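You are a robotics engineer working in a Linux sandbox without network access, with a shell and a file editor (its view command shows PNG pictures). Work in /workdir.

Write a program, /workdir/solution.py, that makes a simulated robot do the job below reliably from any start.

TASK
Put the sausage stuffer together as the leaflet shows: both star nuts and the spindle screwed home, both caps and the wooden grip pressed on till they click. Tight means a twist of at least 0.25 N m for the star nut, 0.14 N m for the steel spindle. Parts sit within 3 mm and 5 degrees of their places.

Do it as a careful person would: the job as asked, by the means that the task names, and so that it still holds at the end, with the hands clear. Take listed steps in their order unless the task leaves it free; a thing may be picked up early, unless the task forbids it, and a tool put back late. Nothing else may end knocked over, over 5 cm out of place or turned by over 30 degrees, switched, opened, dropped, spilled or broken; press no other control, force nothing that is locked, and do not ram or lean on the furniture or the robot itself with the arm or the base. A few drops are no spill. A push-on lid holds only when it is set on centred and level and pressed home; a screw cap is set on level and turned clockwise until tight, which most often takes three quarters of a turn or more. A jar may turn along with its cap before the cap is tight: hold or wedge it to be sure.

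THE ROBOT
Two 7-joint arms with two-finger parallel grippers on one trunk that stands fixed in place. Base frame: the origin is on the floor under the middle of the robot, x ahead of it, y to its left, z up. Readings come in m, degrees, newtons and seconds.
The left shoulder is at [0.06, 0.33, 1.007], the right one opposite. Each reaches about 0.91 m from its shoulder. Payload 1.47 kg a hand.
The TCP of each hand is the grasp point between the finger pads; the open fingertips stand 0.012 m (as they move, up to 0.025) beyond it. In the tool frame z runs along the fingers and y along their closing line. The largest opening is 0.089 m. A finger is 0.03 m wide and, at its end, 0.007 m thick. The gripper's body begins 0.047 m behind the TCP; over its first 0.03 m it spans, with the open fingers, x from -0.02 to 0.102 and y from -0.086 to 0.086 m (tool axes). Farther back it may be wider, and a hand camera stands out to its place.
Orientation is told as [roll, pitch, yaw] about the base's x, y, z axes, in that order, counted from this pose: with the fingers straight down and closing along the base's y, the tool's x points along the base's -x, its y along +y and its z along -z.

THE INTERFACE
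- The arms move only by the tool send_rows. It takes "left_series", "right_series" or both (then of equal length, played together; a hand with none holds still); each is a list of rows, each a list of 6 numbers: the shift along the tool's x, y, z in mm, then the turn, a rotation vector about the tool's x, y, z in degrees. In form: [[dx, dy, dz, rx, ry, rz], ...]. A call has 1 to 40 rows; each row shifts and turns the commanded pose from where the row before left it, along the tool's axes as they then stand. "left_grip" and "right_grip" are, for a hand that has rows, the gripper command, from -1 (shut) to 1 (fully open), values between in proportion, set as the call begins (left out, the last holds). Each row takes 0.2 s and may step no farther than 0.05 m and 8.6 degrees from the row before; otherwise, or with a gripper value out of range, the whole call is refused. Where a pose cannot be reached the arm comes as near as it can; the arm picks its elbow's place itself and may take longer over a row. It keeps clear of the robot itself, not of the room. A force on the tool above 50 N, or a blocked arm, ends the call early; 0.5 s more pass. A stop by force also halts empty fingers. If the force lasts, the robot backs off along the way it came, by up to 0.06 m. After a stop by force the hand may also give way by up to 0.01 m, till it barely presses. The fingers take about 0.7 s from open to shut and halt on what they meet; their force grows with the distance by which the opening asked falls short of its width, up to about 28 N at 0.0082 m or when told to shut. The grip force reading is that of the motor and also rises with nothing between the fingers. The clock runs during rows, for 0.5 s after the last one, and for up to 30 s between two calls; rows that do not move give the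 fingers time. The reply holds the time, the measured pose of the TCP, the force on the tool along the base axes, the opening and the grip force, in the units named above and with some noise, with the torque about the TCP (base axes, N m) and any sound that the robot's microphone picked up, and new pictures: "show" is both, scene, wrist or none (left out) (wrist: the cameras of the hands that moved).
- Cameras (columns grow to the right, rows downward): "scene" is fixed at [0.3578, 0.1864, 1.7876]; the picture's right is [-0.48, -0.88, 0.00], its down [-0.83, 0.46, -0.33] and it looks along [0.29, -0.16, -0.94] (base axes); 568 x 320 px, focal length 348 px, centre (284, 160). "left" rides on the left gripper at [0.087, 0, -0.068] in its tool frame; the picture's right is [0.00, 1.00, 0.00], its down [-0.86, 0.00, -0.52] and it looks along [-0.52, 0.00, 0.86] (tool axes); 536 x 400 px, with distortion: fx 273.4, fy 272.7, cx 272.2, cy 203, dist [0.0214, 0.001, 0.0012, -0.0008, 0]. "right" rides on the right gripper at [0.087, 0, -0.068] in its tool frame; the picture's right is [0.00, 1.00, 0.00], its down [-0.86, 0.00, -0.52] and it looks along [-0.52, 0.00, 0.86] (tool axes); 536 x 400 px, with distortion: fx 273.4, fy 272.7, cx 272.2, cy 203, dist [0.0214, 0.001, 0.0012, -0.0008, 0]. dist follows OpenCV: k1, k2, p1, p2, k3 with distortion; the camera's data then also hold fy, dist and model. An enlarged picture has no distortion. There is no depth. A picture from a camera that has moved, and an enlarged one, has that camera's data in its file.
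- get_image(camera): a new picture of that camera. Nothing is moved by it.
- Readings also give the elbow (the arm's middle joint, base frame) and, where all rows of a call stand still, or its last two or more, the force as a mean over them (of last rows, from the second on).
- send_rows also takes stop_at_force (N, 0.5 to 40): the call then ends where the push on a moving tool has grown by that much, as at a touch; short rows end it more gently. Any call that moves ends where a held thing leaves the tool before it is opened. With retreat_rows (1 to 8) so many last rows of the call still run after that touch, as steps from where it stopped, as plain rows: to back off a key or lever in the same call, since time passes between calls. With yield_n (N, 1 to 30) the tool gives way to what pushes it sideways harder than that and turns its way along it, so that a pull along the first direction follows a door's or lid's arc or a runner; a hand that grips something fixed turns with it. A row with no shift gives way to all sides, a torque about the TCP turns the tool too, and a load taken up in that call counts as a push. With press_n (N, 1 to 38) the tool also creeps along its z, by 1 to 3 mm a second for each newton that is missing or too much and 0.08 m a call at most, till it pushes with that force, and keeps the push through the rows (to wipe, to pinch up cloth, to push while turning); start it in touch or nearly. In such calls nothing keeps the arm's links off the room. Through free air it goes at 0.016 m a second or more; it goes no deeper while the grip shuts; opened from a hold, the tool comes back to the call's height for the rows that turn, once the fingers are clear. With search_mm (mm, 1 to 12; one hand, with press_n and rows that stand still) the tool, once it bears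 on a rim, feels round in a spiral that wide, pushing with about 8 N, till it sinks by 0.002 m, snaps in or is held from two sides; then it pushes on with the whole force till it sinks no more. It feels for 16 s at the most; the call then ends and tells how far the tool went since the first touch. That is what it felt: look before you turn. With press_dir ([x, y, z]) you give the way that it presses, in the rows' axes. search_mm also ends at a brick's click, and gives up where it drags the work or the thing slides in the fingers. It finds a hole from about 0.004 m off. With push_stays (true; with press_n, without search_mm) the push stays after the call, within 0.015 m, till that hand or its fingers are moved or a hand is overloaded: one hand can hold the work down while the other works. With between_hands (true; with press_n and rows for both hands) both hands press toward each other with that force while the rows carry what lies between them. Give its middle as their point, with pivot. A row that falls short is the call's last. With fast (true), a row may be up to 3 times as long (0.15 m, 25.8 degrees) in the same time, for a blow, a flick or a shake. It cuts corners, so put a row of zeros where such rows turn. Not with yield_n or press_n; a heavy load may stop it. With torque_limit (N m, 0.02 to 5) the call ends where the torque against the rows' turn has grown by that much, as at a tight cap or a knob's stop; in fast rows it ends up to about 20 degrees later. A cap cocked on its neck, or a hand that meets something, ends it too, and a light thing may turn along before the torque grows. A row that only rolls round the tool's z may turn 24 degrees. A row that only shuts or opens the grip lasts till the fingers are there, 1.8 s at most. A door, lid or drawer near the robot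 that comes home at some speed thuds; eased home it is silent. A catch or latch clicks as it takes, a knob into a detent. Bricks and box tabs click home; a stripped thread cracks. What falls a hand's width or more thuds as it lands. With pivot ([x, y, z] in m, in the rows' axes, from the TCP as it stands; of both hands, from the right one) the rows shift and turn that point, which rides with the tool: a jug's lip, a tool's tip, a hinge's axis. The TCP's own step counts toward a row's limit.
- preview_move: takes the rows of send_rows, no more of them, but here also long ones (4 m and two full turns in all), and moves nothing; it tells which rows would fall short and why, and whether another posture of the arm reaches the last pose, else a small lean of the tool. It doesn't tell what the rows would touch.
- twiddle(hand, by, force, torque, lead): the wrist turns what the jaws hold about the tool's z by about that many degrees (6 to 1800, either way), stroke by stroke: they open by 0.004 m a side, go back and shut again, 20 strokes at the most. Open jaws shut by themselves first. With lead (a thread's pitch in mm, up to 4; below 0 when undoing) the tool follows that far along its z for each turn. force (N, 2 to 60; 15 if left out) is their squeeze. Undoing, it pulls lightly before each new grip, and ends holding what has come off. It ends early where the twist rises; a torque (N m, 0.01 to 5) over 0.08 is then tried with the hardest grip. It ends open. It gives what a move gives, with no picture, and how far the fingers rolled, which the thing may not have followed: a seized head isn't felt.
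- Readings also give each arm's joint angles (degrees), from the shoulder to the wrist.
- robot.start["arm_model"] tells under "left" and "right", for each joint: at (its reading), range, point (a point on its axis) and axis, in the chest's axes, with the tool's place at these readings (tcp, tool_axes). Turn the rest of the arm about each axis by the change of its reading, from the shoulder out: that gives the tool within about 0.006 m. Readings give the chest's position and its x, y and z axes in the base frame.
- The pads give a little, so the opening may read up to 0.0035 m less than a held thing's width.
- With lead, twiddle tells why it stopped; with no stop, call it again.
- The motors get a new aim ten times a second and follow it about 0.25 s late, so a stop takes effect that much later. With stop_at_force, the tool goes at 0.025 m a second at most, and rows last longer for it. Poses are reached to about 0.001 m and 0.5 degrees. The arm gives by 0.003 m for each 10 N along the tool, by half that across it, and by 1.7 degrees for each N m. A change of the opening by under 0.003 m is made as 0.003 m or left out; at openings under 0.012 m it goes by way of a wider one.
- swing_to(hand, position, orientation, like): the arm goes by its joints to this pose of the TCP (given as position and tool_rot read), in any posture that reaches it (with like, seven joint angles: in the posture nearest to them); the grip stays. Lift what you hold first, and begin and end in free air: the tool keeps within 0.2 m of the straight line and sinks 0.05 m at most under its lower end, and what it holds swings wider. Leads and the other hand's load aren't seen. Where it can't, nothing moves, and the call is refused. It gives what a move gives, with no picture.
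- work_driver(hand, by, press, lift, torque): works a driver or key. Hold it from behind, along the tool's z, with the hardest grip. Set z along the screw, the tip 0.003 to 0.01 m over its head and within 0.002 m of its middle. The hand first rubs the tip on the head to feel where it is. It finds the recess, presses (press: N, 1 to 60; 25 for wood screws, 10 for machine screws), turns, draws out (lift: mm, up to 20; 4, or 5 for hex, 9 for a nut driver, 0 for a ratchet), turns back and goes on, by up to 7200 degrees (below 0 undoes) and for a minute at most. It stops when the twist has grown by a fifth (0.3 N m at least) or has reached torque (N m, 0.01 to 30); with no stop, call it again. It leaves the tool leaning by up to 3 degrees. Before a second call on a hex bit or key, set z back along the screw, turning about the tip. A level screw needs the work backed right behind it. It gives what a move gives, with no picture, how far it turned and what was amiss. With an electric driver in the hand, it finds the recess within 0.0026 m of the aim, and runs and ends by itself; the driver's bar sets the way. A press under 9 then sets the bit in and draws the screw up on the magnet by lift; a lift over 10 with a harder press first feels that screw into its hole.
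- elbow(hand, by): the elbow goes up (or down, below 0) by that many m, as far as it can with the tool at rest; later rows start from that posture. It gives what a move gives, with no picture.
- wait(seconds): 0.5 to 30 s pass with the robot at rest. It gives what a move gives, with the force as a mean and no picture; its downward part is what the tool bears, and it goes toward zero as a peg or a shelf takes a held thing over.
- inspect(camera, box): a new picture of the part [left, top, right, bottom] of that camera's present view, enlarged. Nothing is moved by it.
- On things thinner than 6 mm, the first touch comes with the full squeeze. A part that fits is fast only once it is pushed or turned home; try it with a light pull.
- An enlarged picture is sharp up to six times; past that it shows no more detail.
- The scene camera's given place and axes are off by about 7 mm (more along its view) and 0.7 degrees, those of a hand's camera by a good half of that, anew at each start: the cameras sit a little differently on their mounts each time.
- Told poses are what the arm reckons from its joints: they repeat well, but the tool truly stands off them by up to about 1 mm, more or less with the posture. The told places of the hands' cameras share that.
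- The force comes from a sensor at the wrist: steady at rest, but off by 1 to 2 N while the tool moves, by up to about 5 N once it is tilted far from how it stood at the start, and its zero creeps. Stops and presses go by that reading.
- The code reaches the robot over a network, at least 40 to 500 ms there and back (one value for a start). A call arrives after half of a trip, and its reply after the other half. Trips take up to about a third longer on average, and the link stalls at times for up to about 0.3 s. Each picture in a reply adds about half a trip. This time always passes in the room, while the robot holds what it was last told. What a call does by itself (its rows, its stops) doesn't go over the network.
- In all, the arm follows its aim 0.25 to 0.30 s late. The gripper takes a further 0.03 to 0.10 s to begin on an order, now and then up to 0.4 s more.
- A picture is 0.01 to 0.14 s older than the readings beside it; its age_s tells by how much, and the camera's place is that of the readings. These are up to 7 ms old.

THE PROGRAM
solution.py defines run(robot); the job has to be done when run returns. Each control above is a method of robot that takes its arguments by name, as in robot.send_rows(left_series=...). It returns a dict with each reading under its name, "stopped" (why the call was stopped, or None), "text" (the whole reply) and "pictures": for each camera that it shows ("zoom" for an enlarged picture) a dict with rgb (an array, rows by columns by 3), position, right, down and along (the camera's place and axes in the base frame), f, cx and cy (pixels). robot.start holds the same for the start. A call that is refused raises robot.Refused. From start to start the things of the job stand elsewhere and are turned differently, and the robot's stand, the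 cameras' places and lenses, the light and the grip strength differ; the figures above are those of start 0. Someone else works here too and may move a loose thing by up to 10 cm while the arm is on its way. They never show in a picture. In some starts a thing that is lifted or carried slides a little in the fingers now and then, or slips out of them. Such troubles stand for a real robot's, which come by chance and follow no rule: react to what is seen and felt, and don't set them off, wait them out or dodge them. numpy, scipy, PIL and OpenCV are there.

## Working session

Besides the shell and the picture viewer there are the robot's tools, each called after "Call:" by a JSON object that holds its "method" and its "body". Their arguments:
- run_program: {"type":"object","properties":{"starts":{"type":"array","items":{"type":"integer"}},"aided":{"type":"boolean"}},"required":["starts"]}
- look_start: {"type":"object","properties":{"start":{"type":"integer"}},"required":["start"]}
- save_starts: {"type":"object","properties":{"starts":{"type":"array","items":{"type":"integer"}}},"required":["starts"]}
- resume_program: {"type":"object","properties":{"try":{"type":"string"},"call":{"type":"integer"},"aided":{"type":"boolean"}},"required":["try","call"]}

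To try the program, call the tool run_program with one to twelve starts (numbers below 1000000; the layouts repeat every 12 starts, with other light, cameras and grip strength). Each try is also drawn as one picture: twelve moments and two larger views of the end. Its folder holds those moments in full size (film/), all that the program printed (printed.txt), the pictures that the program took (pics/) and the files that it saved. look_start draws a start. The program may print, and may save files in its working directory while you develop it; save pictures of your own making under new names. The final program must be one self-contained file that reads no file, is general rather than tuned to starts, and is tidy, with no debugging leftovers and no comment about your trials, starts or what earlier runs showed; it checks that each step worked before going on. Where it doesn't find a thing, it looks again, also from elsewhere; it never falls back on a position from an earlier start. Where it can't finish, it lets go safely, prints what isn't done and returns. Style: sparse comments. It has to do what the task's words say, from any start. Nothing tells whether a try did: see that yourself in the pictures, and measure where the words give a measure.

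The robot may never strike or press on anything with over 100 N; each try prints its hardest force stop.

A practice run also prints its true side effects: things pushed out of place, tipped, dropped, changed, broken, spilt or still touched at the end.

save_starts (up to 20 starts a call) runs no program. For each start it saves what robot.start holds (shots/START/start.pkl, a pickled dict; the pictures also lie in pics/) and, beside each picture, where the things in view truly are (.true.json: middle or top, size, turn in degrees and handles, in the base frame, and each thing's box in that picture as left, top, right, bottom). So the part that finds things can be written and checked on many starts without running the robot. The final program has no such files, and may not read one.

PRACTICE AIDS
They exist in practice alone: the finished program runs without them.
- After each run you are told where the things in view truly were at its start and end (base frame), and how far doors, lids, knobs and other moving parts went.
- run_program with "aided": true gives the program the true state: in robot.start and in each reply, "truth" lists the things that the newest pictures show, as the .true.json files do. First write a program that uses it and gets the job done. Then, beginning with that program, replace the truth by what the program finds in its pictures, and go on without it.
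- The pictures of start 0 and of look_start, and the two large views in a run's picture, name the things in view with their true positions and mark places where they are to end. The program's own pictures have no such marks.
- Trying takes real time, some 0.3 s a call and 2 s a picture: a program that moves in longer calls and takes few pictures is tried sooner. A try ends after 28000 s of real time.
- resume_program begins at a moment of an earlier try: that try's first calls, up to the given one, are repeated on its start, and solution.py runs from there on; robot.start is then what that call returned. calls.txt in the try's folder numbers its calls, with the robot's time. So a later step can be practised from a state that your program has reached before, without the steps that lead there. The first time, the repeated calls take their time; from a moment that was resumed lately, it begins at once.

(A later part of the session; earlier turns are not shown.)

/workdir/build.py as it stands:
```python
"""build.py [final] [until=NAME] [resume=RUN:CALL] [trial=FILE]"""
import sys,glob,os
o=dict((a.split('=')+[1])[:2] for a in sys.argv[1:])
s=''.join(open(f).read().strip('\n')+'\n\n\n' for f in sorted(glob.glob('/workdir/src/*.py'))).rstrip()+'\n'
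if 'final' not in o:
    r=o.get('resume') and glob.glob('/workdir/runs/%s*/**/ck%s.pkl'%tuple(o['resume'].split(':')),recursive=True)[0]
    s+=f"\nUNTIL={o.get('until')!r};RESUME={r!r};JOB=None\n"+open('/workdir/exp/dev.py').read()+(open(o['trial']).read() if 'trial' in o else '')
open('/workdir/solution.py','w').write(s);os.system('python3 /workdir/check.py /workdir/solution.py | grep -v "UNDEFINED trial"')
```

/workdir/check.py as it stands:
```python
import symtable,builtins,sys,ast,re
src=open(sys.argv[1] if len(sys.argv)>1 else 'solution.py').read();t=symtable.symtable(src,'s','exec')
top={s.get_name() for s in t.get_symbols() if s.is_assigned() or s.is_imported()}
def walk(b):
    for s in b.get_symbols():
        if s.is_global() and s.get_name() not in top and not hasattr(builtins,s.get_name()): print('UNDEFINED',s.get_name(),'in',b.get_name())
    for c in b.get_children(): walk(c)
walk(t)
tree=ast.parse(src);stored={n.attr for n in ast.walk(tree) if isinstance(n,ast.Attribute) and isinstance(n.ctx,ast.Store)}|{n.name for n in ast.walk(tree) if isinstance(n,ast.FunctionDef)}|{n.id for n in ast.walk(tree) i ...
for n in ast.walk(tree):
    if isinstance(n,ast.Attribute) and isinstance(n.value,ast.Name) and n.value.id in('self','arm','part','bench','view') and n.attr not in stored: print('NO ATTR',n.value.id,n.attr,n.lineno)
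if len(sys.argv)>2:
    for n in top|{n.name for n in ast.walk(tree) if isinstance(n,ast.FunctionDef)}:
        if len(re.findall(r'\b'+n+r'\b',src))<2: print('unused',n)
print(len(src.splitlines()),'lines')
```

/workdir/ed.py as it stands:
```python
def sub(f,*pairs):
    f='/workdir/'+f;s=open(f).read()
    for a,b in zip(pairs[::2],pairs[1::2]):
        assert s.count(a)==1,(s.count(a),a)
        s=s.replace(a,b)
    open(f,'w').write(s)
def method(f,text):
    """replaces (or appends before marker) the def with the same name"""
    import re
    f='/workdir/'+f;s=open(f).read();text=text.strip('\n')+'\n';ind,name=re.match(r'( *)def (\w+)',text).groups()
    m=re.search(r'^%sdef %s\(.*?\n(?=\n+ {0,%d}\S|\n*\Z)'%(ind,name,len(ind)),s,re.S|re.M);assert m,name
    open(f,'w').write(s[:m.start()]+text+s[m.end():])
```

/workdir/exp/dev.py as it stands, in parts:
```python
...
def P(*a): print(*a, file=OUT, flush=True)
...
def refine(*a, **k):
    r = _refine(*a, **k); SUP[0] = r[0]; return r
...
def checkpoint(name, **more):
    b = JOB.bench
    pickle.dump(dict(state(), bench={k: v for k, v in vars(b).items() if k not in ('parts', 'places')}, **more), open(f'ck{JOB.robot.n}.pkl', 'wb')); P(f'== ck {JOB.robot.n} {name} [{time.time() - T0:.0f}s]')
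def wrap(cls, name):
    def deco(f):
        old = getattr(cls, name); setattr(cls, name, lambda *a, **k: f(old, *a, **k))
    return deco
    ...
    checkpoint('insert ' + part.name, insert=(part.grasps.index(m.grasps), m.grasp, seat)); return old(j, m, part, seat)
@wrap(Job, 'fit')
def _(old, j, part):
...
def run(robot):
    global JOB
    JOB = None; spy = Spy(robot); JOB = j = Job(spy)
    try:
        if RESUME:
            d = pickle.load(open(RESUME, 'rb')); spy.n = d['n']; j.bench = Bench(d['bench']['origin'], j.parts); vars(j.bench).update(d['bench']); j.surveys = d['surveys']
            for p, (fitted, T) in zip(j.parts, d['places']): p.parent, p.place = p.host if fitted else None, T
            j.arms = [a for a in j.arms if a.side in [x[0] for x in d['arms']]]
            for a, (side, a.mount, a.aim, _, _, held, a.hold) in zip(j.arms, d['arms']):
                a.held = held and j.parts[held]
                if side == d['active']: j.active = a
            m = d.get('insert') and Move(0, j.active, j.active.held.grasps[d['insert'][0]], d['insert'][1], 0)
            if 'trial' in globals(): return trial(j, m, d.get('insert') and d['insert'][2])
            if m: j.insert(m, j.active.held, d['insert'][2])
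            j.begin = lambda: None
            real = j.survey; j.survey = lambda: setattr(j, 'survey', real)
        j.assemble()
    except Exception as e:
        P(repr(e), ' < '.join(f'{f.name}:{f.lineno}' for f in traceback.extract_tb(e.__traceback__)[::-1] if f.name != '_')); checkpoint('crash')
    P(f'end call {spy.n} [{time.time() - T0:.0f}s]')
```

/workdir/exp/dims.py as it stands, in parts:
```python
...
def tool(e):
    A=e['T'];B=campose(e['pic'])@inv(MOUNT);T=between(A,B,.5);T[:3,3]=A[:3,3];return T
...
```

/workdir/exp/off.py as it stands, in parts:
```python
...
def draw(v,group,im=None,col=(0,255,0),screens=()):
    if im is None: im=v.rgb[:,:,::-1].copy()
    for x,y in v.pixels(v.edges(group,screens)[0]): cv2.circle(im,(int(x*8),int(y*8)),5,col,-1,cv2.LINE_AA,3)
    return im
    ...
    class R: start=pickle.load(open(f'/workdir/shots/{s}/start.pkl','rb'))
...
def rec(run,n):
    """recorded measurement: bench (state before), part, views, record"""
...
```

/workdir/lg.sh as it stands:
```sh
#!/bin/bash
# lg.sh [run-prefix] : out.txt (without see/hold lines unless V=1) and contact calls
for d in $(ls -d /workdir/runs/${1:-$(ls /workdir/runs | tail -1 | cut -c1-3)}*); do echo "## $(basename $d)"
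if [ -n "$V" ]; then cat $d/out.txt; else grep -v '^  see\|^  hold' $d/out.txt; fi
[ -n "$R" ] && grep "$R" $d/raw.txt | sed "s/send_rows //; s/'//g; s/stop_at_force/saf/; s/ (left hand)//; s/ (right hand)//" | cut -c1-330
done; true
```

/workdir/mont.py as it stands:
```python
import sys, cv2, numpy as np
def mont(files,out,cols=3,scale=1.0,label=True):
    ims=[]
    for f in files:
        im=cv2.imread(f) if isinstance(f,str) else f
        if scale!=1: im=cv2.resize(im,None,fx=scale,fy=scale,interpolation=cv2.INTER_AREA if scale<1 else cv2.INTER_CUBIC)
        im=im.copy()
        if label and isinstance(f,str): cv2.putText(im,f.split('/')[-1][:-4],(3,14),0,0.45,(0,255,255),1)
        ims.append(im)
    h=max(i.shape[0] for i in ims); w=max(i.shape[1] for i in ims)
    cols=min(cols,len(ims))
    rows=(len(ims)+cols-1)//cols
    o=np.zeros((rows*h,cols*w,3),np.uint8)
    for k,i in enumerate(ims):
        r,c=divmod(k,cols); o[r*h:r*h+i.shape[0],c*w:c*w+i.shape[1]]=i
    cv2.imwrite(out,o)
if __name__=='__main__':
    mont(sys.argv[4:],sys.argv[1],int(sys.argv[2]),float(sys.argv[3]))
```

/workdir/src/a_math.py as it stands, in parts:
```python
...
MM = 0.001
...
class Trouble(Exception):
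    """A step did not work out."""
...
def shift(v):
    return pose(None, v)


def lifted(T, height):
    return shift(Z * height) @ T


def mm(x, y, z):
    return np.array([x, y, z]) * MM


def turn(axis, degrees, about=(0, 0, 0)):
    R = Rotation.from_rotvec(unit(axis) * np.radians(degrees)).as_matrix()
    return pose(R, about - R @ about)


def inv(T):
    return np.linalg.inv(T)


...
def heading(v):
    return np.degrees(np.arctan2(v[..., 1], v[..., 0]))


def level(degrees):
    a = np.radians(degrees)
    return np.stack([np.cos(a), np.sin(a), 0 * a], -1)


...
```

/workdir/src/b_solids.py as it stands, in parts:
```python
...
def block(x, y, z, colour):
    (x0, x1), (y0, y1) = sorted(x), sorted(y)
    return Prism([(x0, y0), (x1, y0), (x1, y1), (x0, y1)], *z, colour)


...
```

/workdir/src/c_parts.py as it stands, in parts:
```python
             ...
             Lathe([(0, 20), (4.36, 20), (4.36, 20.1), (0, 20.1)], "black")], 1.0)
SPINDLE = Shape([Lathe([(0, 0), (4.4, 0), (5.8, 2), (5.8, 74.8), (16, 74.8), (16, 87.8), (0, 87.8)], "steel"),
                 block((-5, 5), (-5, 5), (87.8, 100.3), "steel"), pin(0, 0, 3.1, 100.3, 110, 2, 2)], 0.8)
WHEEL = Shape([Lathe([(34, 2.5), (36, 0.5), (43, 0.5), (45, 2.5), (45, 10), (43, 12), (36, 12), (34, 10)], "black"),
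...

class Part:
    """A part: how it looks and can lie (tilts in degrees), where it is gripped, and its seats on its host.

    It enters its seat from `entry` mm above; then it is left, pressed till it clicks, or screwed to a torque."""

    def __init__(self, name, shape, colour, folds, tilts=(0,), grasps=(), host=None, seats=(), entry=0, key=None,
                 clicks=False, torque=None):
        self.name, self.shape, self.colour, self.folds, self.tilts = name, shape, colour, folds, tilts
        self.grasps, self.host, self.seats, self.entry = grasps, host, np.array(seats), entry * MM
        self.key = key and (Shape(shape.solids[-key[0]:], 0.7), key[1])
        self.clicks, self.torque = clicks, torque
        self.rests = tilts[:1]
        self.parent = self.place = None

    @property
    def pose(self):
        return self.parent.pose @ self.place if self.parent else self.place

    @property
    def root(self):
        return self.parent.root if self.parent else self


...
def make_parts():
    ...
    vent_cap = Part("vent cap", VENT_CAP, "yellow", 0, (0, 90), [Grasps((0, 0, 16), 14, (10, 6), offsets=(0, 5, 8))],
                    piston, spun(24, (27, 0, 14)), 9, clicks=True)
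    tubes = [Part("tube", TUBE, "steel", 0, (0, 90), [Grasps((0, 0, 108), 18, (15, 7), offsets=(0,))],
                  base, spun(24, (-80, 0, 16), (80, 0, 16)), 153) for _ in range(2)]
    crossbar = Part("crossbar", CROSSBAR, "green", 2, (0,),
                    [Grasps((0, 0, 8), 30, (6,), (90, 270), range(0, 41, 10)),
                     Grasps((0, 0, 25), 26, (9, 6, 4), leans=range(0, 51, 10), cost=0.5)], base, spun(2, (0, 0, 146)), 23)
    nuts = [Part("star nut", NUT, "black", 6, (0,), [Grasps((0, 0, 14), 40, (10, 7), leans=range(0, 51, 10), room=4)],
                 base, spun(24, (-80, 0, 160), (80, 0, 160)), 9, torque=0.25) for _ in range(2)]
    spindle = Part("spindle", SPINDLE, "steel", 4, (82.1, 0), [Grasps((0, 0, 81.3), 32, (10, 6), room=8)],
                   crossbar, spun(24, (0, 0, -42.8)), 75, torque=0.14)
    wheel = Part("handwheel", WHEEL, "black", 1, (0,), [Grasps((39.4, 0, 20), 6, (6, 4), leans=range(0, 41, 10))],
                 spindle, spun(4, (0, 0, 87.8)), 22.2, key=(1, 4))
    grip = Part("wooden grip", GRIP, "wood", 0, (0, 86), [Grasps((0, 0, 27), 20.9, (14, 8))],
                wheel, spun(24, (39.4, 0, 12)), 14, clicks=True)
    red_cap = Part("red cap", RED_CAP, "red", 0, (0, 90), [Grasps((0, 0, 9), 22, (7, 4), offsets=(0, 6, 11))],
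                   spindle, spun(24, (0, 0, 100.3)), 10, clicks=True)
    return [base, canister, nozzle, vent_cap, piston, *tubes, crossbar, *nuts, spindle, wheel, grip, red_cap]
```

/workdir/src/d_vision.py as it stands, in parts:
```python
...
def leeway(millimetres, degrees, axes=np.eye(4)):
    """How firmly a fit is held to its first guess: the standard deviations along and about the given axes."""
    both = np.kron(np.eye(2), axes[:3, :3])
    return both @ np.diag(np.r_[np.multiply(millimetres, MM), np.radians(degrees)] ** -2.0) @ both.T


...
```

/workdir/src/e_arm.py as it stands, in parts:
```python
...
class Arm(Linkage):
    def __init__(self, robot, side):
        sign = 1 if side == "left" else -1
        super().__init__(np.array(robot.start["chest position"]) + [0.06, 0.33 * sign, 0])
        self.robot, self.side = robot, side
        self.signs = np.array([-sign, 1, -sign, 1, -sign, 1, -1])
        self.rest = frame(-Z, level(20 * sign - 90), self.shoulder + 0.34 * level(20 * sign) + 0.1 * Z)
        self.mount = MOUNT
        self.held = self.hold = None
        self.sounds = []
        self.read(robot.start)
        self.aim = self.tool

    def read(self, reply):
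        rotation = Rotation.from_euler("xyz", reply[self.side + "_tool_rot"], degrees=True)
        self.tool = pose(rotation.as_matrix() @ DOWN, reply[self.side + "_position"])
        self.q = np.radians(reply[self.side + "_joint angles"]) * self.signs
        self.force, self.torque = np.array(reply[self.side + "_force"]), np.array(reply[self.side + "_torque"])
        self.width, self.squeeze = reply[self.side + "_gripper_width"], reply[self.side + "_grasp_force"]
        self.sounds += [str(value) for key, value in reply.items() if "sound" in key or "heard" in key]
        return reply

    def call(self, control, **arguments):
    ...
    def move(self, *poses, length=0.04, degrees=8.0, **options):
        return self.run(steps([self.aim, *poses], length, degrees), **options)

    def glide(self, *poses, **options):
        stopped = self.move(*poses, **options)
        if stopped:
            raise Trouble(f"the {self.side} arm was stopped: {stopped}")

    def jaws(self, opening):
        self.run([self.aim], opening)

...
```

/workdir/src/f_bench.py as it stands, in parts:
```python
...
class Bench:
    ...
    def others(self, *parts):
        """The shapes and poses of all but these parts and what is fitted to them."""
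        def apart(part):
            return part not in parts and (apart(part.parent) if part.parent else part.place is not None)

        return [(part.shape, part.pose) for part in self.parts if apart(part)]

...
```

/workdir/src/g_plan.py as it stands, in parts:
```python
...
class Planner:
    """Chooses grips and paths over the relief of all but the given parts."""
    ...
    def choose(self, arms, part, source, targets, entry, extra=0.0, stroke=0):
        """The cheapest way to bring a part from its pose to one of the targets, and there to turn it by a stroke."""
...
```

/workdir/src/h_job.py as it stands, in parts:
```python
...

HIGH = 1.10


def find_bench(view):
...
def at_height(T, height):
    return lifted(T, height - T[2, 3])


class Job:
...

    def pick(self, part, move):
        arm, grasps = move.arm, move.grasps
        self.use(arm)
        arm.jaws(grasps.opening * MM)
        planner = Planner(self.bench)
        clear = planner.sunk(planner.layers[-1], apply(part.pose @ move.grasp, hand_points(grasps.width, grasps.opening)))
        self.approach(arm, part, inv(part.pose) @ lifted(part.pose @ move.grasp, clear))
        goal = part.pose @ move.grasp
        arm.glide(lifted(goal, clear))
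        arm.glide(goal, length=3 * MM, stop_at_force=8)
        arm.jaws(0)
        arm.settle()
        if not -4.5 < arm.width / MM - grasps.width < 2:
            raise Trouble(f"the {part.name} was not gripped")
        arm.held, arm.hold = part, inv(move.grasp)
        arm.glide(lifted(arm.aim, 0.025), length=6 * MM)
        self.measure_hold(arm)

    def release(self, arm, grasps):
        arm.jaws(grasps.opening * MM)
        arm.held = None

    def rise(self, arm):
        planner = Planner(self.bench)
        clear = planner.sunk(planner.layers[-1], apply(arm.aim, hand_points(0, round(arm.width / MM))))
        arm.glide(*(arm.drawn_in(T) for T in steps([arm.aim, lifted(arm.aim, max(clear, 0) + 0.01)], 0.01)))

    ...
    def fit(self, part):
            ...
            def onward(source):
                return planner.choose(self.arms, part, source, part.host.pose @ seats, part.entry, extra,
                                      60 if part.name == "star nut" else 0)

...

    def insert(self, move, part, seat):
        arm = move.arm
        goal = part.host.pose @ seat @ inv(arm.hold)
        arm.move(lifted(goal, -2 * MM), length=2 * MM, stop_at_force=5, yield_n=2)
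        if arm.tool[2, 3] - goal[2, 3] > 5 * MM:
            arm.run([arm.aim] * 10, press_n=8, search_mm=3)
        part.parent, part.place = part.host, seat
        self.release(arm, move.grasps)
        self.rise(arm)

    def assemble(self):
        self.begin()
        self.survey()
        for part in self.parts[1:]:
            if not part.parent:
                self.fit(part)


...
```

```bash
cd /workdir
python3 - <<'E'
from ed import *
sub('exp/dev.py',"for a, (side, a.mount, a.aim, _, _, held, a.hold) in zip(j.arms, d['arms']):\n","for a, (side, a.mount, a.aim, was, _, held, a.hold) in zip(j.arms, d['arms']):\n                a.aim = a.tool @ inv(was) @ a.aim; P('resume offset', (a.tool - was)[:3, 3] * 1e3)\n")
E
cat > exp/tr2.py <<'E'
def TR(j,a,name):
    t=j.robot.get_image(camera=a.side)['truth'];return [(u['centre'],u['yaw'],u['tilt']) for u in t if name in u['name'] and u['centre'][2]>.8]
def trial(j,m,seat):
    a=m.arm;part=a.held;S=part.host.pose@seat;goal=S@inv(a.hold)
    a.move(goal,length=MM,stop_at_force=4);P('touch',(a.tool-goal)[:3,3]*1e3,TR(j,a,'nut'))
    h=a.tool[2,3]-goal[2,3];e=np.zeros(3);a0=0
    at=lambda d,dz: shift(e)@turn(Z,-d,S[:3,3])@lifted(goal,h+dz)
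    for k in range(16):
        F0=a.force
        st=a.run([at(d,-1.5*MM) for d in range(a0+8,121,8)],torque_limit=.12)
        P(k,(a.tool-goal)[:3,3]*1e3,F0,a.force,a.torque[2],st and st[:120],TR(j,a,'nut'),a.sounds)
        if st: break
        e+=(F0+a.force)*[1,1,0]*.1*MM;h=max(h-(120-a0)/360*1.25*MM,0);a0=-64
        a.jaws(.048);a.run([at(d,0) for d in np.linspace(120,a0,10)],fast=True);a.jaws(0)
    for k in range(9):
        a.move(turn(Z,-3,S[:3,3]+e)@a.aim);P(f'{heading(a.tool[:3,0]):.1f}',a.force,a.torque[2],a.sounds,TR(j,a,'nut'))
    for k in range(4):
        a.move(turn(Z,-12,S[:3,3]+e)@a.aim);P(f'{heading(a.tool[:3,0]):.1f}',a.force,a.torque[2],a.sounds,TR(j,a,'nut'))
    part.parent, part.place = part.host, seat;j.release(a,m.grasps);j.rise(a)
    sp=j.parts[10];j.insert=lambda m,part,seat:spin(j,m,part,seat);j.fit(sp)
def spin(j,m,part,seat):
    checkpoint('insert',insert=(0,m.grasp,seat))
    a=m.arm;goal=part.host.pose@seat@inv(a.hold)
    a.move(goal,length=1.5*MM,stop_at_force=4);P('touch',(a.tool-goal)[:3,3]*1e3,TR(j,a,'spin'))
E
python3 build.py resume=016:286 trial=exp/tr2.py
```

```text
1494 lines
```

Call:
{"method": "resume_program", "body": {"try": "016_start4", "call": 286, "aided": true}}

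```text
start 4: the program ran to its end; ended at 774 s after 118 calls; force stops 0; side effects: stuffer spindle is still touched; picture: runs/020_start4/film.png
truly, at the start (base frame, m): stuffer base middle [0.659, 0.084, 0.805], turned 164.0 degrees; filled canister middle [0.697, 0.405, 0.778], turned -90.0 degrees; white nozzle middle [0.72, 0.51, 0.745], turned -90.0 degrees; white piston middle [0.555, 0.307, 0.746], turned 51.0 degrees; green crossbar middle [0.655, -0.145, 0.744], turned -90.0 degrees; spacer tube middle [0.73, -0.105, 0.793], turned -90.0 degrees; spacer tube middle [0.73, -0.175, 0.793], turned -90.0 degrees; black handwheel middle [0.565, 0.498, 0.741], turned 92.0 degrees; star nut middle [0.553, -0.069, 0.738], turned 55.0 degrees; star nut middle [0.58, -0.133, 0.738], turned -90.0 degrees; yellow vent cap middle [0.655, -0.28, 0.741], turned 102.0 degrees; steel spindle middle [0.555, -0.32, 0.738], turned 67.0 degrees; red wheel cap middle [0.58, -0.198, 0.737], turned -90.0 degrees; wooden grip middle [0.552, -0.242, 0.748], turned -39.0 degrees; press parts board middle [0.66, -0.185, 0.739], turned -90.0 degrees; canister board middle [0.66, 0.405, 0.728], turned -90.0 degrees
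truly, at the end (base frame, m): stuffer base middle [0.659, 0.084, 0.805], turned 164.0 degrees; filled canister middle [0.655, 0.071, 0.786], turned 163.0 degrees; white nozzle middle [0.684, 0.172, 0.763], turned 163.0 degrees; white piston middle [0.657, 0.083, 0.824], turned 176.0 degrees; green crossbar middle [0.659, 0.084, 0.882], turned -16.0 degrees; spacer tube middle [0.582, 0.106, 0.801], turned -39.0 degrees; black handwheel middle [0.565, 0.498, 0.741], turned 92.0 degrees; star nut middle [0.553, -0.069, 0.738], turned 55.0 degrees; star nut middle [0.582, 0.106, 0.89], turned -81.0 degrees; steel spindle middle [0.658, 0.083, 0.933], turned -178.0 degrees; red wheel cap middle [0.58, -0.198, 0.737], turned -90.0 degrees; wooden grip middle [0.552, -0.242, 0.748], turned -39.0 degrees; press parts board middle [0.66, -0.185, 0.739], turned -90.0 degrees; leaflet middle [0.981, 0.001, 0.853], turned -108.0 degrees; canister board middle [0.66, 0.405, 0.728], turned -90.0 degrees
```

```bash
cd /workdir && V=1 ./lg.sh
```

```text
## 020_start4
resume offset [ 31.7 -24.1 -32.1]
resume offset [-1.1 -0.1 -0.1]
touch [-1.4  0.2  7.5] [([0.582, 0.106, 0.897], -46.0, 0)]
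0 [0.5 1.7 6.9] [ 0.3  0.2 -0.2] [-1.7  4.1  2.7] 0.03 None [([0.582, 0.106, 0.897], -165.0, 0)] []
1 [0.3 1.3 6.4] [ 0.2 -0.3  0.1] [1.7 2.  2.4] 0.0 None [([0.582, 0.106, 0.896], 11.0, 0)] []
2 [0.2 0.6 6.1] [1.  0.  0.3] [0.2 0.6 2.5] 0.03 None [([0.582, 0.106, 0.896], -174.0, 0)] []
3 [0.1 0.3 5.7] [ 3.6 -1.9  0.6] [-0.9  0.9  3.4] 0.03 None [([0.582, 0.106, 0.895], 2.0, 0)] []
4 [-0.   0.2  3.5] [ 0.4  0.  -0.1] [-0.7  0.8 -0.2] 0.02 None [([0.582, 0.106, 0.894], 178.0, 0)] []
5 [0.1 0.3 3.7] [ 0.1  0.4 -0.1] [0.4 0.3 2.3] 0.03 None [([0.582, 0.106, 0.894], -6.0, 0)] []
6 [0.1 0.  3.6] [ 0.4  0.1 -0.1] [-0.7 -1.5  2.4] 0.03 None [([0.582, 0.106, 0.893], 170.0, 0)] []
7 [0.1 0.2 2.6] [ 0.3  0.  -0.3] [-0.2  0.5  2.4] 0.02 None [([0.582, 0.106, 0.893], -14.0, 0)] []
8 [0.1 0.5 2.3] [ 0.1 -0.1 -0.2] [-0.1  0.4  2.6] 0.01 None [([0.582, 0.106, 0.892], 162.0, 0)] []
9 [-0.   0.4  0.8] [ 0.4 -0.2 -0.2] [-0.7 -1.1  2.6] 0.03 None [([0.582, 0.106, 0.891], -22.0, 0)] []
10 [-0.   0.2  0.5] [ 2.5  1.1 -0.2] [0.9 0.  2. ] -0.01 None [([0.582, 0.106, 0.891], 152.0, 0)] []
11 [0.2 0.7 0.2] [ 0.3 -0.1 -0.2] [-3.4  0.8  2.7] 0.04 None [([0.582, 0.106, 0.89], -32.0, 0)] []
12 [ 0.6  0.7 -0.6] [ 0.4 -0.3 -0.1] [ 1.2 -0.4 -0.1] -0.12 stopped in row 3 (left hand): the torque grew by the amount asked; the commanded pose is now the measured one [([0.582, 0.106, 0.89], -49.0, 0)] []
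57.5 [ 0.1 -0.2 -0.1] 0.13 [] [([0.582, 0.106, 0.89], -52.0, 0)]
54.5 [ 0.4 -0.2 -0.1] 0.11 [] [([0.582, 0.106, 0.89], -53.0, 0)]
51.7 [-0.7  0.4  0.7] 0.19 [] [([0.582, 0.106, 0.89], -56.0, 0)]
48.4 [ 1.  -1.3 -0.2] 0.12 [] [([0.582, 0.106, 0.89], -59.0, 0)]
45.6 [ 0.4 -0.7 -0.4] 0.18 [] [([0.582, 0.106, 0.89], -62.0, 0)]
42.7 [-1.9  1.1  0.9] 0.2 [] [([0.582, 0.106, 0.89], -64.0, 0)]
39.7 [ 1.  -1.7 -0.2] 0.31 [] [([0.582, 0.106, 0.89], -66.0, 0)]
37.0 [-1.7  0.6  1. ] 0.36 [] [([0.582, 0.106, 0.89], -69.0, 0)]
33.7 [-1.2  0.2  0.5] 0.42 [] [([0.582, 0.106, 0.89], -71.0, 0)]
22.1 [ 0.7 -0.6 -0.1] 0.47 [] [([0.582, 0.106, 0.89], -80.0, 0)]
9.3 [-3.4  1.  -0.2] 0.17 [] [([0.582, 0.106, 0.89], -80.0, 0)]
-2.6 [ 0.5 -1.1 -0.2] 0.16 [] [([0.582, 0.106, 0.89], -80.0, 0)]
-13.8 [ 1.3 -1.3 -0.1] 0.41 [] [([0.582, 0.106, 0.89], -81.0, 0)]
== ck 378 fit spindle [277s]
 pick spindle right cost 4.8 tilt 31 call 378
  see spindle r1 0.30 [ 0.2 -0.4 -0.4] err [-0.2 -0.3  0.6] tilt 75.7/76 yaw 12.1/67
  see spindle r2 0.26 [-0.2  0.3 -0.1] err [-0.4 -0.1  0.5] tilt 75.7/76 yaw 11.4/67
  hold r3 0.49 w31.5 [-1.1  0.1  1.6] [ 0.5 -0.3 -0.7] err [-1.5  0.7 -1. ] tilt 75.7/76 yaw 13.2/67
  see crossbar r4 0.61 [-0.2  0.4 -0.1] err [-0.4 -0.6 -0.2] tilt 0.0/0 yaw 163.5/-16
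  see crossbar r5 0.60 [-0.1  0.2 -0.1] err [-0.4 -0.4 -0.3] tilt 0.0/0 yaw 163.5/-16
  hold r6 0.54 w31.5 [-2.3  0.2  1.6] [ 0.3 -0.6 -0.8] err [ 0.5 -0.2 -3.6] tilt 0.7/1 yaw 89.4/-178
== ck 402 insert [321s]
touch [-0.3 -0.8 50.4] [([0.658, 0.083, 0.933], -178.0, 1)]
```

```bash
cd /workdir && python3 - <<'E'
exec(open('exp/off.py').read())
ims=[]
b,p,vs,d=rec('020',2)
for v in vs: ims.append(draw(v,[(p.shape,d['after']['places'][10][1])]))
for n in (3,6):
    b,p,vs,d=rec('020',n);H=rec('020',3)[3]['hold'];ims.append(draw(vs[0],[(p.shape,d['views'][0][2]@H)]))
cv2.imwrite('v/a.png',np.vstack([np.hstack(ims[:2]),np.hstack(ims[2:])]))
E
```

```text
(no output)
```

View /workdir/v/a.png

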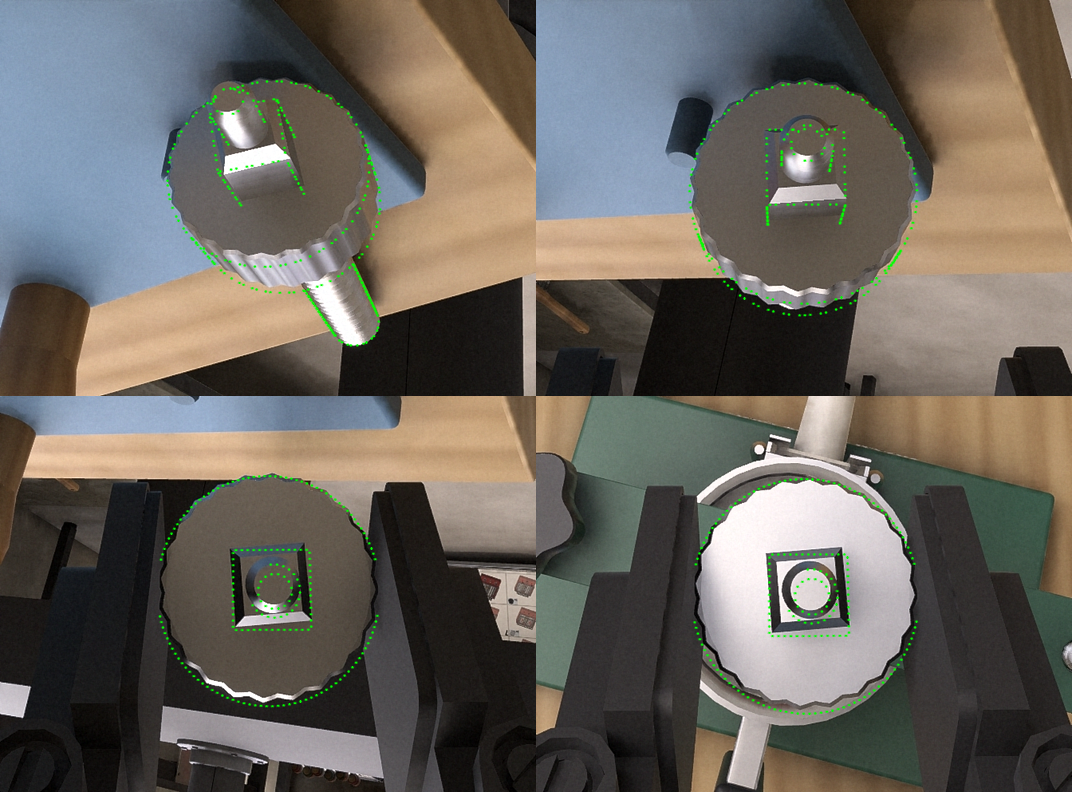

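```bash
cd /workdir
python3 - <<'E'
from ed import *
sub('src/c_parts.py','(16, 74.8), (16, 87.8)','(15.55, 74.8), (15.55, 87.8)','block((-5, 5), (-5, 5), (87.8, 100.3), "steel"), pin','block((-5, 5), (-5, 5), (87.8, 98.5), "steel"), block((-3.5, 3.5), (-3.5, 3.5), (100.2, 100.3), "steel"),\n                 pin',
"clicks=False, torque=None):","clicks=False, thread=None):","self.clicks, self.torque = clicks, torque","self.clicks, self.thread = clicks, thread",
"9, torque=0.25)","9, thread=Thread(7 * MM, 1.2 * MM, 0.25))","75, torque=0.14)","75, thread=Thread(55 * MM, 3 * MM, 0.14))",
"class Part:",'Thread = namedtuple("Thread", "length pitch torque")\n\n\nclass Part:')
s=open('src/h_job.py').read()
s=s[:s.index('    def insert(')]+'''    def lower(self, arm, T, short):
        """Sinks the held part toward a pose, poking about till it is at most `short` above it."""
        for x, y, spin in POKES:
            goal = shift(mm(x, y, 0)) @ turn(Z, spin, T[:3, 3]) @ T @ inv(arm.hold)
            if x or y:
                arm.glide(at_height(goal, arm.tool[2, 3] + 3 * MM))
            arm.move(lifted(goal, short - 6 * MM), length=2 * MM, stop_at_force=4, yield_n=2)
            if arm.tool[2, 3] - goal[2, 3] < short:
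                return
        raise Trouble(f"the {arm.held.name} did not go in")

    def press(self, arm, tare, deepest):
        """Pushes straight down, harder and harder and giving way to the sides, till a click is heard."""
        start = arm.aim
        arm.sounds.clear()
        for _ in range(25):
            push = arm.force - tare
            if arm.heard("snap", "click") or push[2] > 30 or arm.tool[2, 3] < deepest:
                break
            arm.run([shift(mm(*0.4 * push[:2], -2)) @ arm.aim])
        arm.glide(at_height(start, arm.tool[2, 3]), length=5 * MM)
        return arm.heard("snap", "click")

    def holds_fast(self, arm):
        """Tries the gripped part with a light pull."""
        start, was = arm.aim, arm.tool[2, 3]
        arm.glide(at_height(start, was + 3.5 * MM))
        fast = arm.tool[2, 3] - was < 1.5 * MM
        arm.glide(at_height(start, was))
        return fast

    def insert(self, move, part, seat):
        arm, T = move.arm, part.host.pose @ seat
        tare = arm.force
        self.lower(arm, T, 2.5 * MM + (part.thread.length if part.thread else 3 * MM * part.clicks))
        if part.clicks:
            self.press(arm, tare, (T @ inv(arm.hold))[2, 3] - 3 * MM)
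            self.holds_fast(arm)
        if part.thread:
            start = lifted(arm.aim, -1.5 * MM)
            arm.run([turn(Z, -spin, T[:3, 3]) @ start for spin in range(0, 61, 6)], torque_limit=0.3)
            self.holds_fast(arm)
            seat = lifted(seat, part.thread.length) @ turn(Z, -60)
        part.parent, part.place = part.host, seat
        self.release(arm, move.grasps)
        self.rise(arm)
        if part.thread:
            self.screw(part)

    def screw(self, part):
        """Turns a part that sits on its thread clockwise, stroke by stroke, till it is down and tight."""
        _, pitch, torque = part.thread
        short = part.place[2, 3] - part.seats[0][2, 3]
        planner = Planner(self.bench, part)
        moves = {stroke: planner.choose(self.arms, part, part.pose, lifted(part.pose, -short)[None], short, stroke=stroke)
                 for stroke in (60, 120, 180, 240)}
        stroke, move = min(moves.items(), key=lambda item: item[1].cost + 240 / item[0])
        arm = move.arm
        self.straddle(part, move)
        axis, start, stops = part.pose[:3, 3], lifted(arm.aim, -short), 0
        for _ in range(int(1.5 * short / pitch * 360 / stroke) + 8):
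            arm.jaws(0)
            push = arm.force
            near = short < 2 * MM
            spins = np.linspace(0, stroke, stroke // (4 if near else 8) + 1)
            drops = np.minimum(pitch * spins / 360, short) + MM
            path = [turn(Z, -spin, axis) @ lifted(start, short - drop) for spin, drop in zip(spins, drops)]
            stopped = arm.run(path, torque_limit=1.4 * torque)
            spin = (heading(start[:3, 1]) - heading(arm.tool[:3, 1]) + 20) % 360 - 20
            push = push + arm.force
            arm.jaws(move.grasps.opening * MM)
            short = max(short - pitch * spin / 360, 0)
            stops = stops + 1 if stopped else 0
            if stops == 2:
                break
            drift = (push - 2 * arm.force) * mm(0.1, 0.1, 0) * (not stopped)
            axis, start = axis + drift, shift(drift) @ start
            arm.run([turn(Z, -back, axis) @ lifted(start, short) for back in np.linspace(spin, 0, int(abs(spin) / 16) + 2)],
                    fast=True)
        part.place = at_height(part.place, part.seats[0][2, 3])
        self.rise(arm)

'''+s[s.index('    def assemble('):]
open('src/h_job.py','w').write(s)
sub('src/h_job.py','HIGH = 1.10\n','''HIGH = 1.10
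POKES = [(0, 0, 0)] * 2 + [(*reach * level(140 * k)[:2], (0, 3, -3)[k % 3]) for k, reach in enumerate(np.linspace(1.2, 3, 12))]
''','''    def pick(self, part, move):
        arm, grasps = move.arm, move.grasps
''','''    def straddle(self, part, move):
        """Brings the open fingers down round a part."""
        arm, grasps = move.arm, move.grasps
''','''stop_at_force=8)
        arm.jaws(0)
''','''stop_at_force=8)

    def pick(self, part, move):
        arm, grasps = move.arm, move.grasps
        self.straddle(part, move)
        arm.jaws(0)
''','60 if part.name == "star nut" else 0','60 if part.thread else 0')
sub('src/e_arm.py','''        self.sounds += [str(value) for key, value in reply.items() if "sound" in key or "heard" in key]
        return reply
''','''        self.sounds.add(str(reply.get("heard")))
        return reply

    def heard(self, *words):
        return any(word in sound for word in words for sound in self.sounds)
''','self.sounds = []','self.sounds = set()')
sub('exp/dev.py',"@wrap(Job, 'fit')","""@wrap(Job, 'lower')
def _(old, j, arm, T, *x):
    n = j.robot.n
    try: return old(j, arm, T, *x)
    finally: P(' lower calls', n, j.robot.n - n, 'off', (arm.tool @ arm.hold - T)[:3, 3] * 1e3)
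for _n in ('press', 'holds_fast', 'screw'):
    @wrap(Job, _n)
    def _(old, j, *x, _n=_n):
        n = j.robot.n; r = old(j, *x); P(' ' + _n, 'calls', n, j.robot.n - n, r); return r
@wrap(Job, 'fit')""","a.aim = a.tool @ inv(was) @ a.aim; P('resume offset', (a.tool - was)[:3, 3] * 1e3)","a.aim = a.tool @ inv(was) @ a.aim")
sub('exp/dev.py',"            m = d.get('insert')","            if 'prepare' in globals(): prepare(j)\n            m = d.get('insert')")
E
cat > exp/tr4.py <<'E'
def prepare(j):
    old=j.fit;j.fit=lambda p:None if p.name=='star nut' else old(p)
E
sed -i 's/UNDEFINED trial/UNDEFINED trial\\|UNDEFINED prepare/' build.py; python3 build.py resume=020:402 trial=exp/tr4.py until=handwheel 2>&1 | grep -v -i "warn\|open("
```

```text
1567 lines
```

Call:
{"method": "resume_program", "body": {"try": "020_start4", "call": 402, "aided": true}}

```text
start 4: the program ran to its end; ended at 805 s after 12 calls; force stops 0; side effects: none; picture: runs/021_start4/film.png
truly, at the start (base frame, m): stuffer base middle [0.659, 0.084, 0.805], turned 164.0 degrees; filled canister middle [0.697, 0.405, 0.778], turned -90.0 degrees; white nozzle middle [0.72, 0.51, 0.745], turned -90.0 degrees; white piston middle [0.555, 0.307, 0.746], turned 51.0 degrees; green crossbar middle [0.655, -0.145, 0.744], turned -90.0 degrees; spacer tube middle [0.73, -0.105, 0.793], turned -90.0 degrees; spacer tube middle [0.73, -0.175, 0.793], turned -90.0 degrees; black handwheel middle [0.565, 0.498, 0.741], turned 92.0 degrees; star nut middle [0.553, -0.069, 0.738], turned 55.0 degrees; star nut middle [0.58, -0.133, 0.738], turned -90.0 degrees; yellow vent cap middle [0.655, -0.28, 0.741], turned 102.0 degrees; steel spindle middle [0.555, -0.32,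 0.738], turned 67.0 degrees; red wheel cap middle [0.58, -0.198, 0.737], turned -90.0 degrees; wooden grip middle [0.552, -0.242, 0.748], turned -39.0 degrees; press parts board middle [0.66, -0.185, 0.739], turned -90.0 degrees; canister board middle [0.66, 0.405, 0.728], turned -90.0 degrees
truly, at the end (base frame, m): stuffer base middle [0.659, 0.084, 0.805], turned 164.0 degrees; filled canister middle [0.655, 0.071, 0.786], turned 163.0 degrees; white nozzle middle [0.684, 0.172, 0.763], turned 163.0 degrees; white piston middle [0.659, 0.083, 0.824], turned 177.0 degrees; green crossbar middle [0.659, 0.084, 0.882], turned -16.0 degrees; spacer tube middle [0.582, 0.106, 0.801], turned -39.0 degrees; black handwheel middle [0.565, 0.498, 0.741], turned 92.0 degrees; star nut middle [0.553, -0.069, 0.738], turned 55.0 degrees; star nut middle [0.582, 0.106, 0.89], turned -81.0 degrees; steel spindle middle [0.659, 0.084, 0.888], turned 123.0 degrees; red wheel cap middle [0.58, -0.198, 0.737], turned -90.0 degrees; wooden grip middle [0.552, -0.242, 0.748], turned -39.0 degrees; press parts board middle [0.66, -0.185, 0.739], turned -90.0 degrees; canister board middle [0.66, 0.405, 0.728], turned -90.0 degrees; leaflet middle [0.981, 0.001, 0.853], turned -108.0 degrees
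```

```bash
cd /workdir && V=1 ./lg.sh; R=. ./lg.sh | grep '^4[01]' | cut -c1-170; R=torque_l ./lg.sh | grep '^[0-9]' | cut -c1-150 | awk 'NR%4==0 || /row/'
```

```text
## 021_start4
== ck 402 insert spindle [229s]
 lower calls 402 1 off [ 0.8  0.1 51. ]
 holds_fast calls 404 2 False
  see spindle r1 0.06 [0. 0. 0.] err [-0.4 -0.4 44.9] tilt 0.0/0 yaw 28.5/123
Trouble('the spindle is not where it was') measure:1277 < <lambda>:1502 < approach:1262 < straddle:1298 < screw:1426 < <lambda>:1502 < insert:1415 < <lambda>:1502 < run:1559
== ck 414 crash [258s]
end call 414 [258s]
403 {series: 15, saf: 4, yield_n: 2} t772 [658.   70.7 972.1] F [ 1.4 -0.3 -3.8] Mz -0.05 w 31.5 g 24.2  
404 {series: 11, torque_limit: 0.3} t775 [645.3  76.3 971.1] F [ 0.2  0.9 -3.1] Mz -0.17 w 31.5 g 24.0  
405 {series: 1} t776 [645.1  76.5 974.9] F [-0.1  0.7 -3.3] Mz -0.19 w 31.5 g 23.8  
406 {series: 1} t777 [645.5  76.5 971.4] F [ 0.   1.1 -3.1] Mz -0.19 w 31.5 g 23.9  
407 {series: 1, grip: 0.08} t778 [645.5  76.5 971.5] F [-0.2  0.9 -1.7] Mz -0.18 w 48.3 g 0.1  
408 {series: 6} t780 [ 645.4   76.6 1030.6] F [-0.1  1.  -2. ] Mz -0.17 w 48.3 g 0.0  
409 {series: 40} t795 [ 386.6 -435.8 1104.4] F [ 0.  -0.5 -1.5] Mz 0.0 w 48.3 g 0.0  
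410 {series: 1} t796 [ 379.9 -447.2 1106.9] F [ 0.3 -0.1 -1.5] Mz 0.01 w 48.3 g 0.1  
411 {series: 1, grip: 0.08} t797 [ 381.6  445.6 1108. ] F [ 0.3 -0.4 -0.2] Mz -0.01 w 48.3 g 0.0  
412 {series: 29} t804 [ 620.   106.4 1045.8] F [ 0.3 -0.4 -0.1] Mz -0.01 w 48.3 g 0.1  
413 wait {seconds: 0.5} t805 [ 619.7  106.4 1045.9] F [ 0.2 -0.4 -0.5] Mz 0.0 w 48.3 g 0.0  
```

```bash
cd /workdir && sed -i 's/Thread(55 \* MM/Thread(10 * MM/' src/c_parts.py && python3 build.py resume=020:402 trial=exp/tr4.py 2>&1 | grep -v -i "warn\|open("
```

```text
1567 lines
```

Call:
{"method": "resume_program", "body": {"try": "020_start4", "call": 402, "aided": true}}

```text
start 4: the program ran to its end; ended at 1047 s after 111 calls; force stops 0; side effects: stuffer wheel is still touched; picture: runs/022_start4/film.png
truly, at the start (base frame, m): stuffer base middle [0.659, 0.084, 0.805], turned 164.0 degrees; filled canister middle [0.697, 0.405, 0.778], turned -90.0 degrees; white nozzle middle [0.72, 0.51, 0.745], turned -90.0 degrees; white piston middle [0.555, 0.307, 0.746], turned 51.0 degrees; green crossbar middle [0.655, -0.145, 0.744], turned -90.0 degrees; spacer tube middle [0.73, -0.105, 0.793], turned -90.0 degrees; spacer tube middle [0.73, -0.175, 0.793], turned -90.0 degrees; black handwheel middle [0.565, 0.498, 0.741], turned 92.0 degrees; star nut middle [0.553, -0.069, 0.738], turned 55.0 degrees; star nut middle [0.58, -0.133, 0.738], turned -90.0 degrees; yellow vent cap middle [0.655, -0.28, 0.741], turned 102.0 degrees; steel spindle middle [0.555, -0.32, 0.738], turned 67.0 degrees; red wheel cap middle [0.58, -0.198, 0.737], turned -90.0 degrees; wooden grip middle [0.552, -0.242, 0.748], turned -39.0 degrees; press parts board middle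 [0.66, -0.185, 0.739], turned -90.0 degrees; canister board middle [0.66, 0.405, 0.728], turned -90.0 degrees
truly, at the end (base frame, m): stuffer base middle [0.659, 0.084, 0.805], turned 164.0 degrees; filled canister middle [0.655, 0.071, 0.786], turned 163.0 degrees; white nozzle middle [0.684, 0.172, 0.763], turned 163.0 degrees; white piston middle [0.659, 0.083, 0.824], turned 176.0 degrees; green crossbar middle [0.659, 0.084, 0.882], turned -16.0 degrees; spacer tube middle [0.582, 0.106, 0.801], turned -39.0 degrees; black handwheel middle [0.658, 0.085, 0.937], turned 119.0 degrees; star nut middle [0.553, -0.069, 0.738], turned 55.0 degrees; star nut middle [0.582, 0.106, 0.89], turned -81.0 degrees; steel spindle middle [0.659, 0.084, 0.878], turned -178.0 degrees; red wheel cap middle [0.58, -0.198, 0.737], turned -90.0 degrees; wooden grip middle [0.552, -0.242, 0.748], turned -39.0 degrees; canister board middle [0.66, 0.405, 0.728], turned -90.0 degrees; leaflet middle [0.981, 0.001, 0.853], turned -108.0 degrees; press parts board middle [0.66, -0.185, 0.739], turned -90.0 degrees
```

```bash
cd /workdir && V=1 ./lg.sh; R="torque_l\|yield" ./lg.sh | grep '^[0-9]' | cut -c1-150
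```

```text
## 022_start4
== ck 402 insert spindle [0s]
 lower calls 402 1 off [1.9 0.  6.2]
 holds_fast calls 404 2 True
  see spindle r1 0.39 [ 1.  -0.2  0.1] err [ 0.6 -0.6  0. ] tilt 0.0/0 yaw 32.7/123
  see spindle r2 0.44 [-0.1  0.1  0.2] err [ 0.5 -0.5  0.2] tilt 0.0/0 yaw 33.0/123
 screw calls 408 56 None
== ck 464 fit handwheel [200s]
 pick handwheel left cost 0.0 tilt 0 call 464
  see handwheel r3 0.58 [ 1.  -0.  -0.1] err [ 0.   0.1 -0.1] tilt 0.0/0 yaw 91.9/92
  see handwheel r4 0.59 [-0.  0. -0.] err [-0.   0.1 -0.1] tilt 0.0/0 yaw 91.9/92
  hold r5 0.66 w5.7 [-0.8  0.1  0.1] [-0.1 -0.2 -0.2] err [-0.  -0.1 -0.6] tilt 0.4/0 yaw 91.9/92
  see spindle r6 0.29 [-0.5 -0.8 -0. ] err [ 0.1 -1.3 -0.1] tilt 0.0/0 yaw 32.8/-178
  see spindle r7 0.29 [-0.  0. -0.] err [ 0.  -1.2 -0.1] tilt 0.0/0 yaw 33.1/-178
  hold r8 0.65 w5.7 [-0.  -0.   0.1] [ 0.2 -0.1  0.1] err [-0.4  0.2 -0.2] tilt 0.2/0 yaw 122.8/123
== ck 487 insert handwheel [225s]
 lower calls 487 26 off [ 0.1  2.8 12. ]
Trouble('the handwheel did not go in') lower:1377 < <lambda>:1502 < insert:1402 < <lambda>:1502 < fit:1359 < <lambda>:1502 < <lambda>:1567 < assemble:1455 < run:1562
== ck 513 crash [259s]
end call 513 [259s]
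403 {series: 37, saf: 4, yield_n: 2} t777 [658.9  71.2 927.3] F [ 4.1 -0.5 -3.6] Mz -0.01 w 31.5 g 24.2  
404 {series: 11, torque_limit: 0.3} t780 [648.3  77.8 926.4] F [ 5.2  2.  -2.4] Mz -0.23 w 31.5 g 23.7  
421 {series: 31, torque_limit: 0.2} t827 [659.7  83.8 927.4] F [0.7 0.3 5. ] Mz 0.02 w 32.1 g 23.9  
425 {series: 31, torque_limit: 0.2} t840 [659.9  83.8 924.4] F [-0.5  0.   4.6] Mz 0.02 w 31.5 g 24.2  
429 {series: 31, torque_limit: 0.2} t854 [659.5  83.7 920.8] F [-0.2 -0.1  3.6] Mz 0.02 w 31.5 g 24.2  
433 {series: 31, torque_limit: 0.2} t868 [659.4  83.7 918.9] F [-0.7  0.   3.9] Mz 0.01 w 31.5 g 23.7  
437 {series: 40, torque_limit: 0.2} t884 [659.2  83.8 917.3] F [ 0.3 -0.8 -0.2] Mz -0.02 w 31.5 g 24.0  
438 {series: 21, torque_limit: 0.2} t889 [659.6  83.7 916.9] F [ 0.2  1.5 -0.2] Mz 0.02 w 31.5 g 23.4  
442 {series: 40, torque_limit: 0.2} t905 [659.3  83.8 918.1] F [ 0.2 -0.2  0.2] Mz 0.0 w 31.5 g 24.4  
443 {series: 21, torque_limit: 0.2} t910 [659.4  83.7 917.7] F [-0.3 -0.3 -0.1] Mz -0.02 w 31.5 g 23.8  
447 {series: 40, torque_limit: 0.2} t925 [659.3  83.3 917. ] F [-0.6 -0.4 -0.2] Mz 0.02 w 31.5 g 24.2  
448 {series: 21, torque_limit: 0.2} t930 [659.   83.4 916.6] F [-0.4 -0.6 -0.3] Mz -0.01 w 31.5 g 23.6  
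452 {series: 40, torque_limit: 0.2} t945 [659.5  83.3 917.8] F [ 0.2 -0.1  2.5] Mz 0.03 w 31.5 g 23.9  
453 {series: 21, torque_limit: 0.2} t950 [659.5  83.4 917.4] F [-0.3 -0.4 -0.1] Mz -0.01 w 31.5 g 24.2  
457 {series: 40, torque_limit: 0.2} t965 [659.7  83.1 917.5] F [-0.7 -2.7  0.2] Mz 0.08 w 32.1 g 23.8  
458 {series: 21, torque_limit: 0.2} t969 [659.8  84.7 917.4] F [ 0.3  0.  -0.2] Mz -0.16 w 30.9 g 24.1 row 11: the torque grew by the amount asked 
462 {series: 40, torque_limit: 0.2} t978 [659.1  82.6 917.7] F [0.6 0.2 0.6] Mz -0.06 w 30.9 g 24.2 row 7: the torque grew by the amount asked 
488 {series: 16, saf: 4, yield_n: 2} t1019 [639.3 116.8 960.9] F [ 0.3 -0.2  0. ] Mz 0.0 w 5.7 g 23.5 row 11: TOUCH 
489 {series: 9, saf: 4, yield_n: 2} t1020 [639.5 116.6 960.7] F [ 0.5 -0.4  0.2] Mz -0.01 w 5.7 g 23.1 row 3: TOUCH 
491 {series: 10, saf: 4, yield_n: 2} t1022 [639.7 116.7 960.7] F [ 0.4 -0.4  0. ] Mz -0.01 w 5.7 g 23.4 row 5: TOUCH 
493 {series: 10, saf: 4, yield_n: 2} t1025 [635.6 116.3 960.7] F [-0.1  0.2  0.2] Mz 0.0 w 5.7 g 23.2 row 5: TOUCH 
495 {series: 10, saf: 4, yield_n: 2} t1027 [640.4 116.1 961.2] F [-0.2  0.3  0.2] Mz -0.01 w 5.7 g 23.6 row 4: TOUCH 
497 {series: 10, saf: 4, yield_n: 2} t1029 [639.3 117.5 960.5] F [-0.2  0.1  0.2] Mz -0.01 w 6.0 g 23.2 row 5: TOUCH 
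499 {series: 10, saf: 4, yield_n: 2} t1031 [635.2 114.4 960.8] F [0.4 0.1 0.3] Mz 0.01 w 5.7 g 23.4 row 4: TOUCH 
501 {series: 10, saf: 4, yield_n: 2} t1034 [642.  117.  960.9] F [-0.1  0.3  0.9] Mz -0.01 w 5.7 g 23.7 row 5: TOUCH 
503 {series: 10, saf: 4, yield_n: 2} t1036 [637.6 117.5 960.4] F [ 0.3 -0.3  0.1] Mz -0.02 w 5.7 g 23.3 row 5: TOUCH 
505 {series: 10, saf: 4, yield_n: 2} t1038 [635.7 112.7 960.9] F [-0.1  0.3  0.6] Mz 0.0 w 5.7 g 23.5 row 5: TOUCH 
507 {series: 10, saf: 4, yield_n: 2} t1041 [642.1 119.  960.4] F [-0.3  0.2  0. ] Mz -0.02 w 5.7 g 23.6 row 5: TOUCH 
509 {series: 10, saf: 4, yield_n: 2} t1043 [635.7 116.2 960.4] F [0.2 0.3 0.2] Mz 0.01 w 5.7 g 23.3 row 5: TOUCH 
511 {series: 10, saf: 4, yield_n: 2} t1045 [638.7 114.7 961.1] F [-0.6  0.7  0. ] Mz -0.01 w 5.7 g 23.3 row 4: TOUCH 
513 {series: 10, saf: 4, yield_n: 2} t1047 [640.2 119.8 960.7] F [-0.1  0.1  0.3] Mz -0.03 w 5.7 g 23.2 row 4: TOUCH 
```

```bash
cd /workdir && python3 - <<'E'
exec(open('exp/off.py').read())
ims=[]
for n in (2,7):
    b,p,vs,d=rec('022',n);scr=b.others(p,d['held']);R=[]
    for y in range(0,90,10):
        T=p.pose@turn(Z,y);s,m=refine([(p.shape,T)],vs,leeway([1,1,.3],[.05,.05,10]),scr,(2,2,1.2,1.2,.7,.7,.5,.5));R.append((s,m@T));print(f'{s:.2f}:{heading((m@T)[:3,0])%90:.0f}',end=' ')
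    T=max(R,key=lambda r:r[0])[1];print(T[:3,3]*1e3,p.parent.pose[:3,3]*1e3)
    for v in vs: ims.append(draw(v,[(p.shape,T)],screens=scr))
cv2.imwrite('v/a.png',np.vstack([np.hstack(ims[:2]),np.hstack(ims[2:])]))
E
```

```text
0.44:33 0.44:33 0.43:33 0.27:57 0.27:72 0.27:83 0.27:8 0.42:33 0.43:33 [659.56  83.47 833.17] [658.57  83.62 865.73]
0.28:31 0.29:56 0.30:64 0.30:76 0.39:2 0.40:2 0.41:3 0.41:3 0.34:4 [659.13  83.12 822.95] [658.57  83.62 865.73]
```

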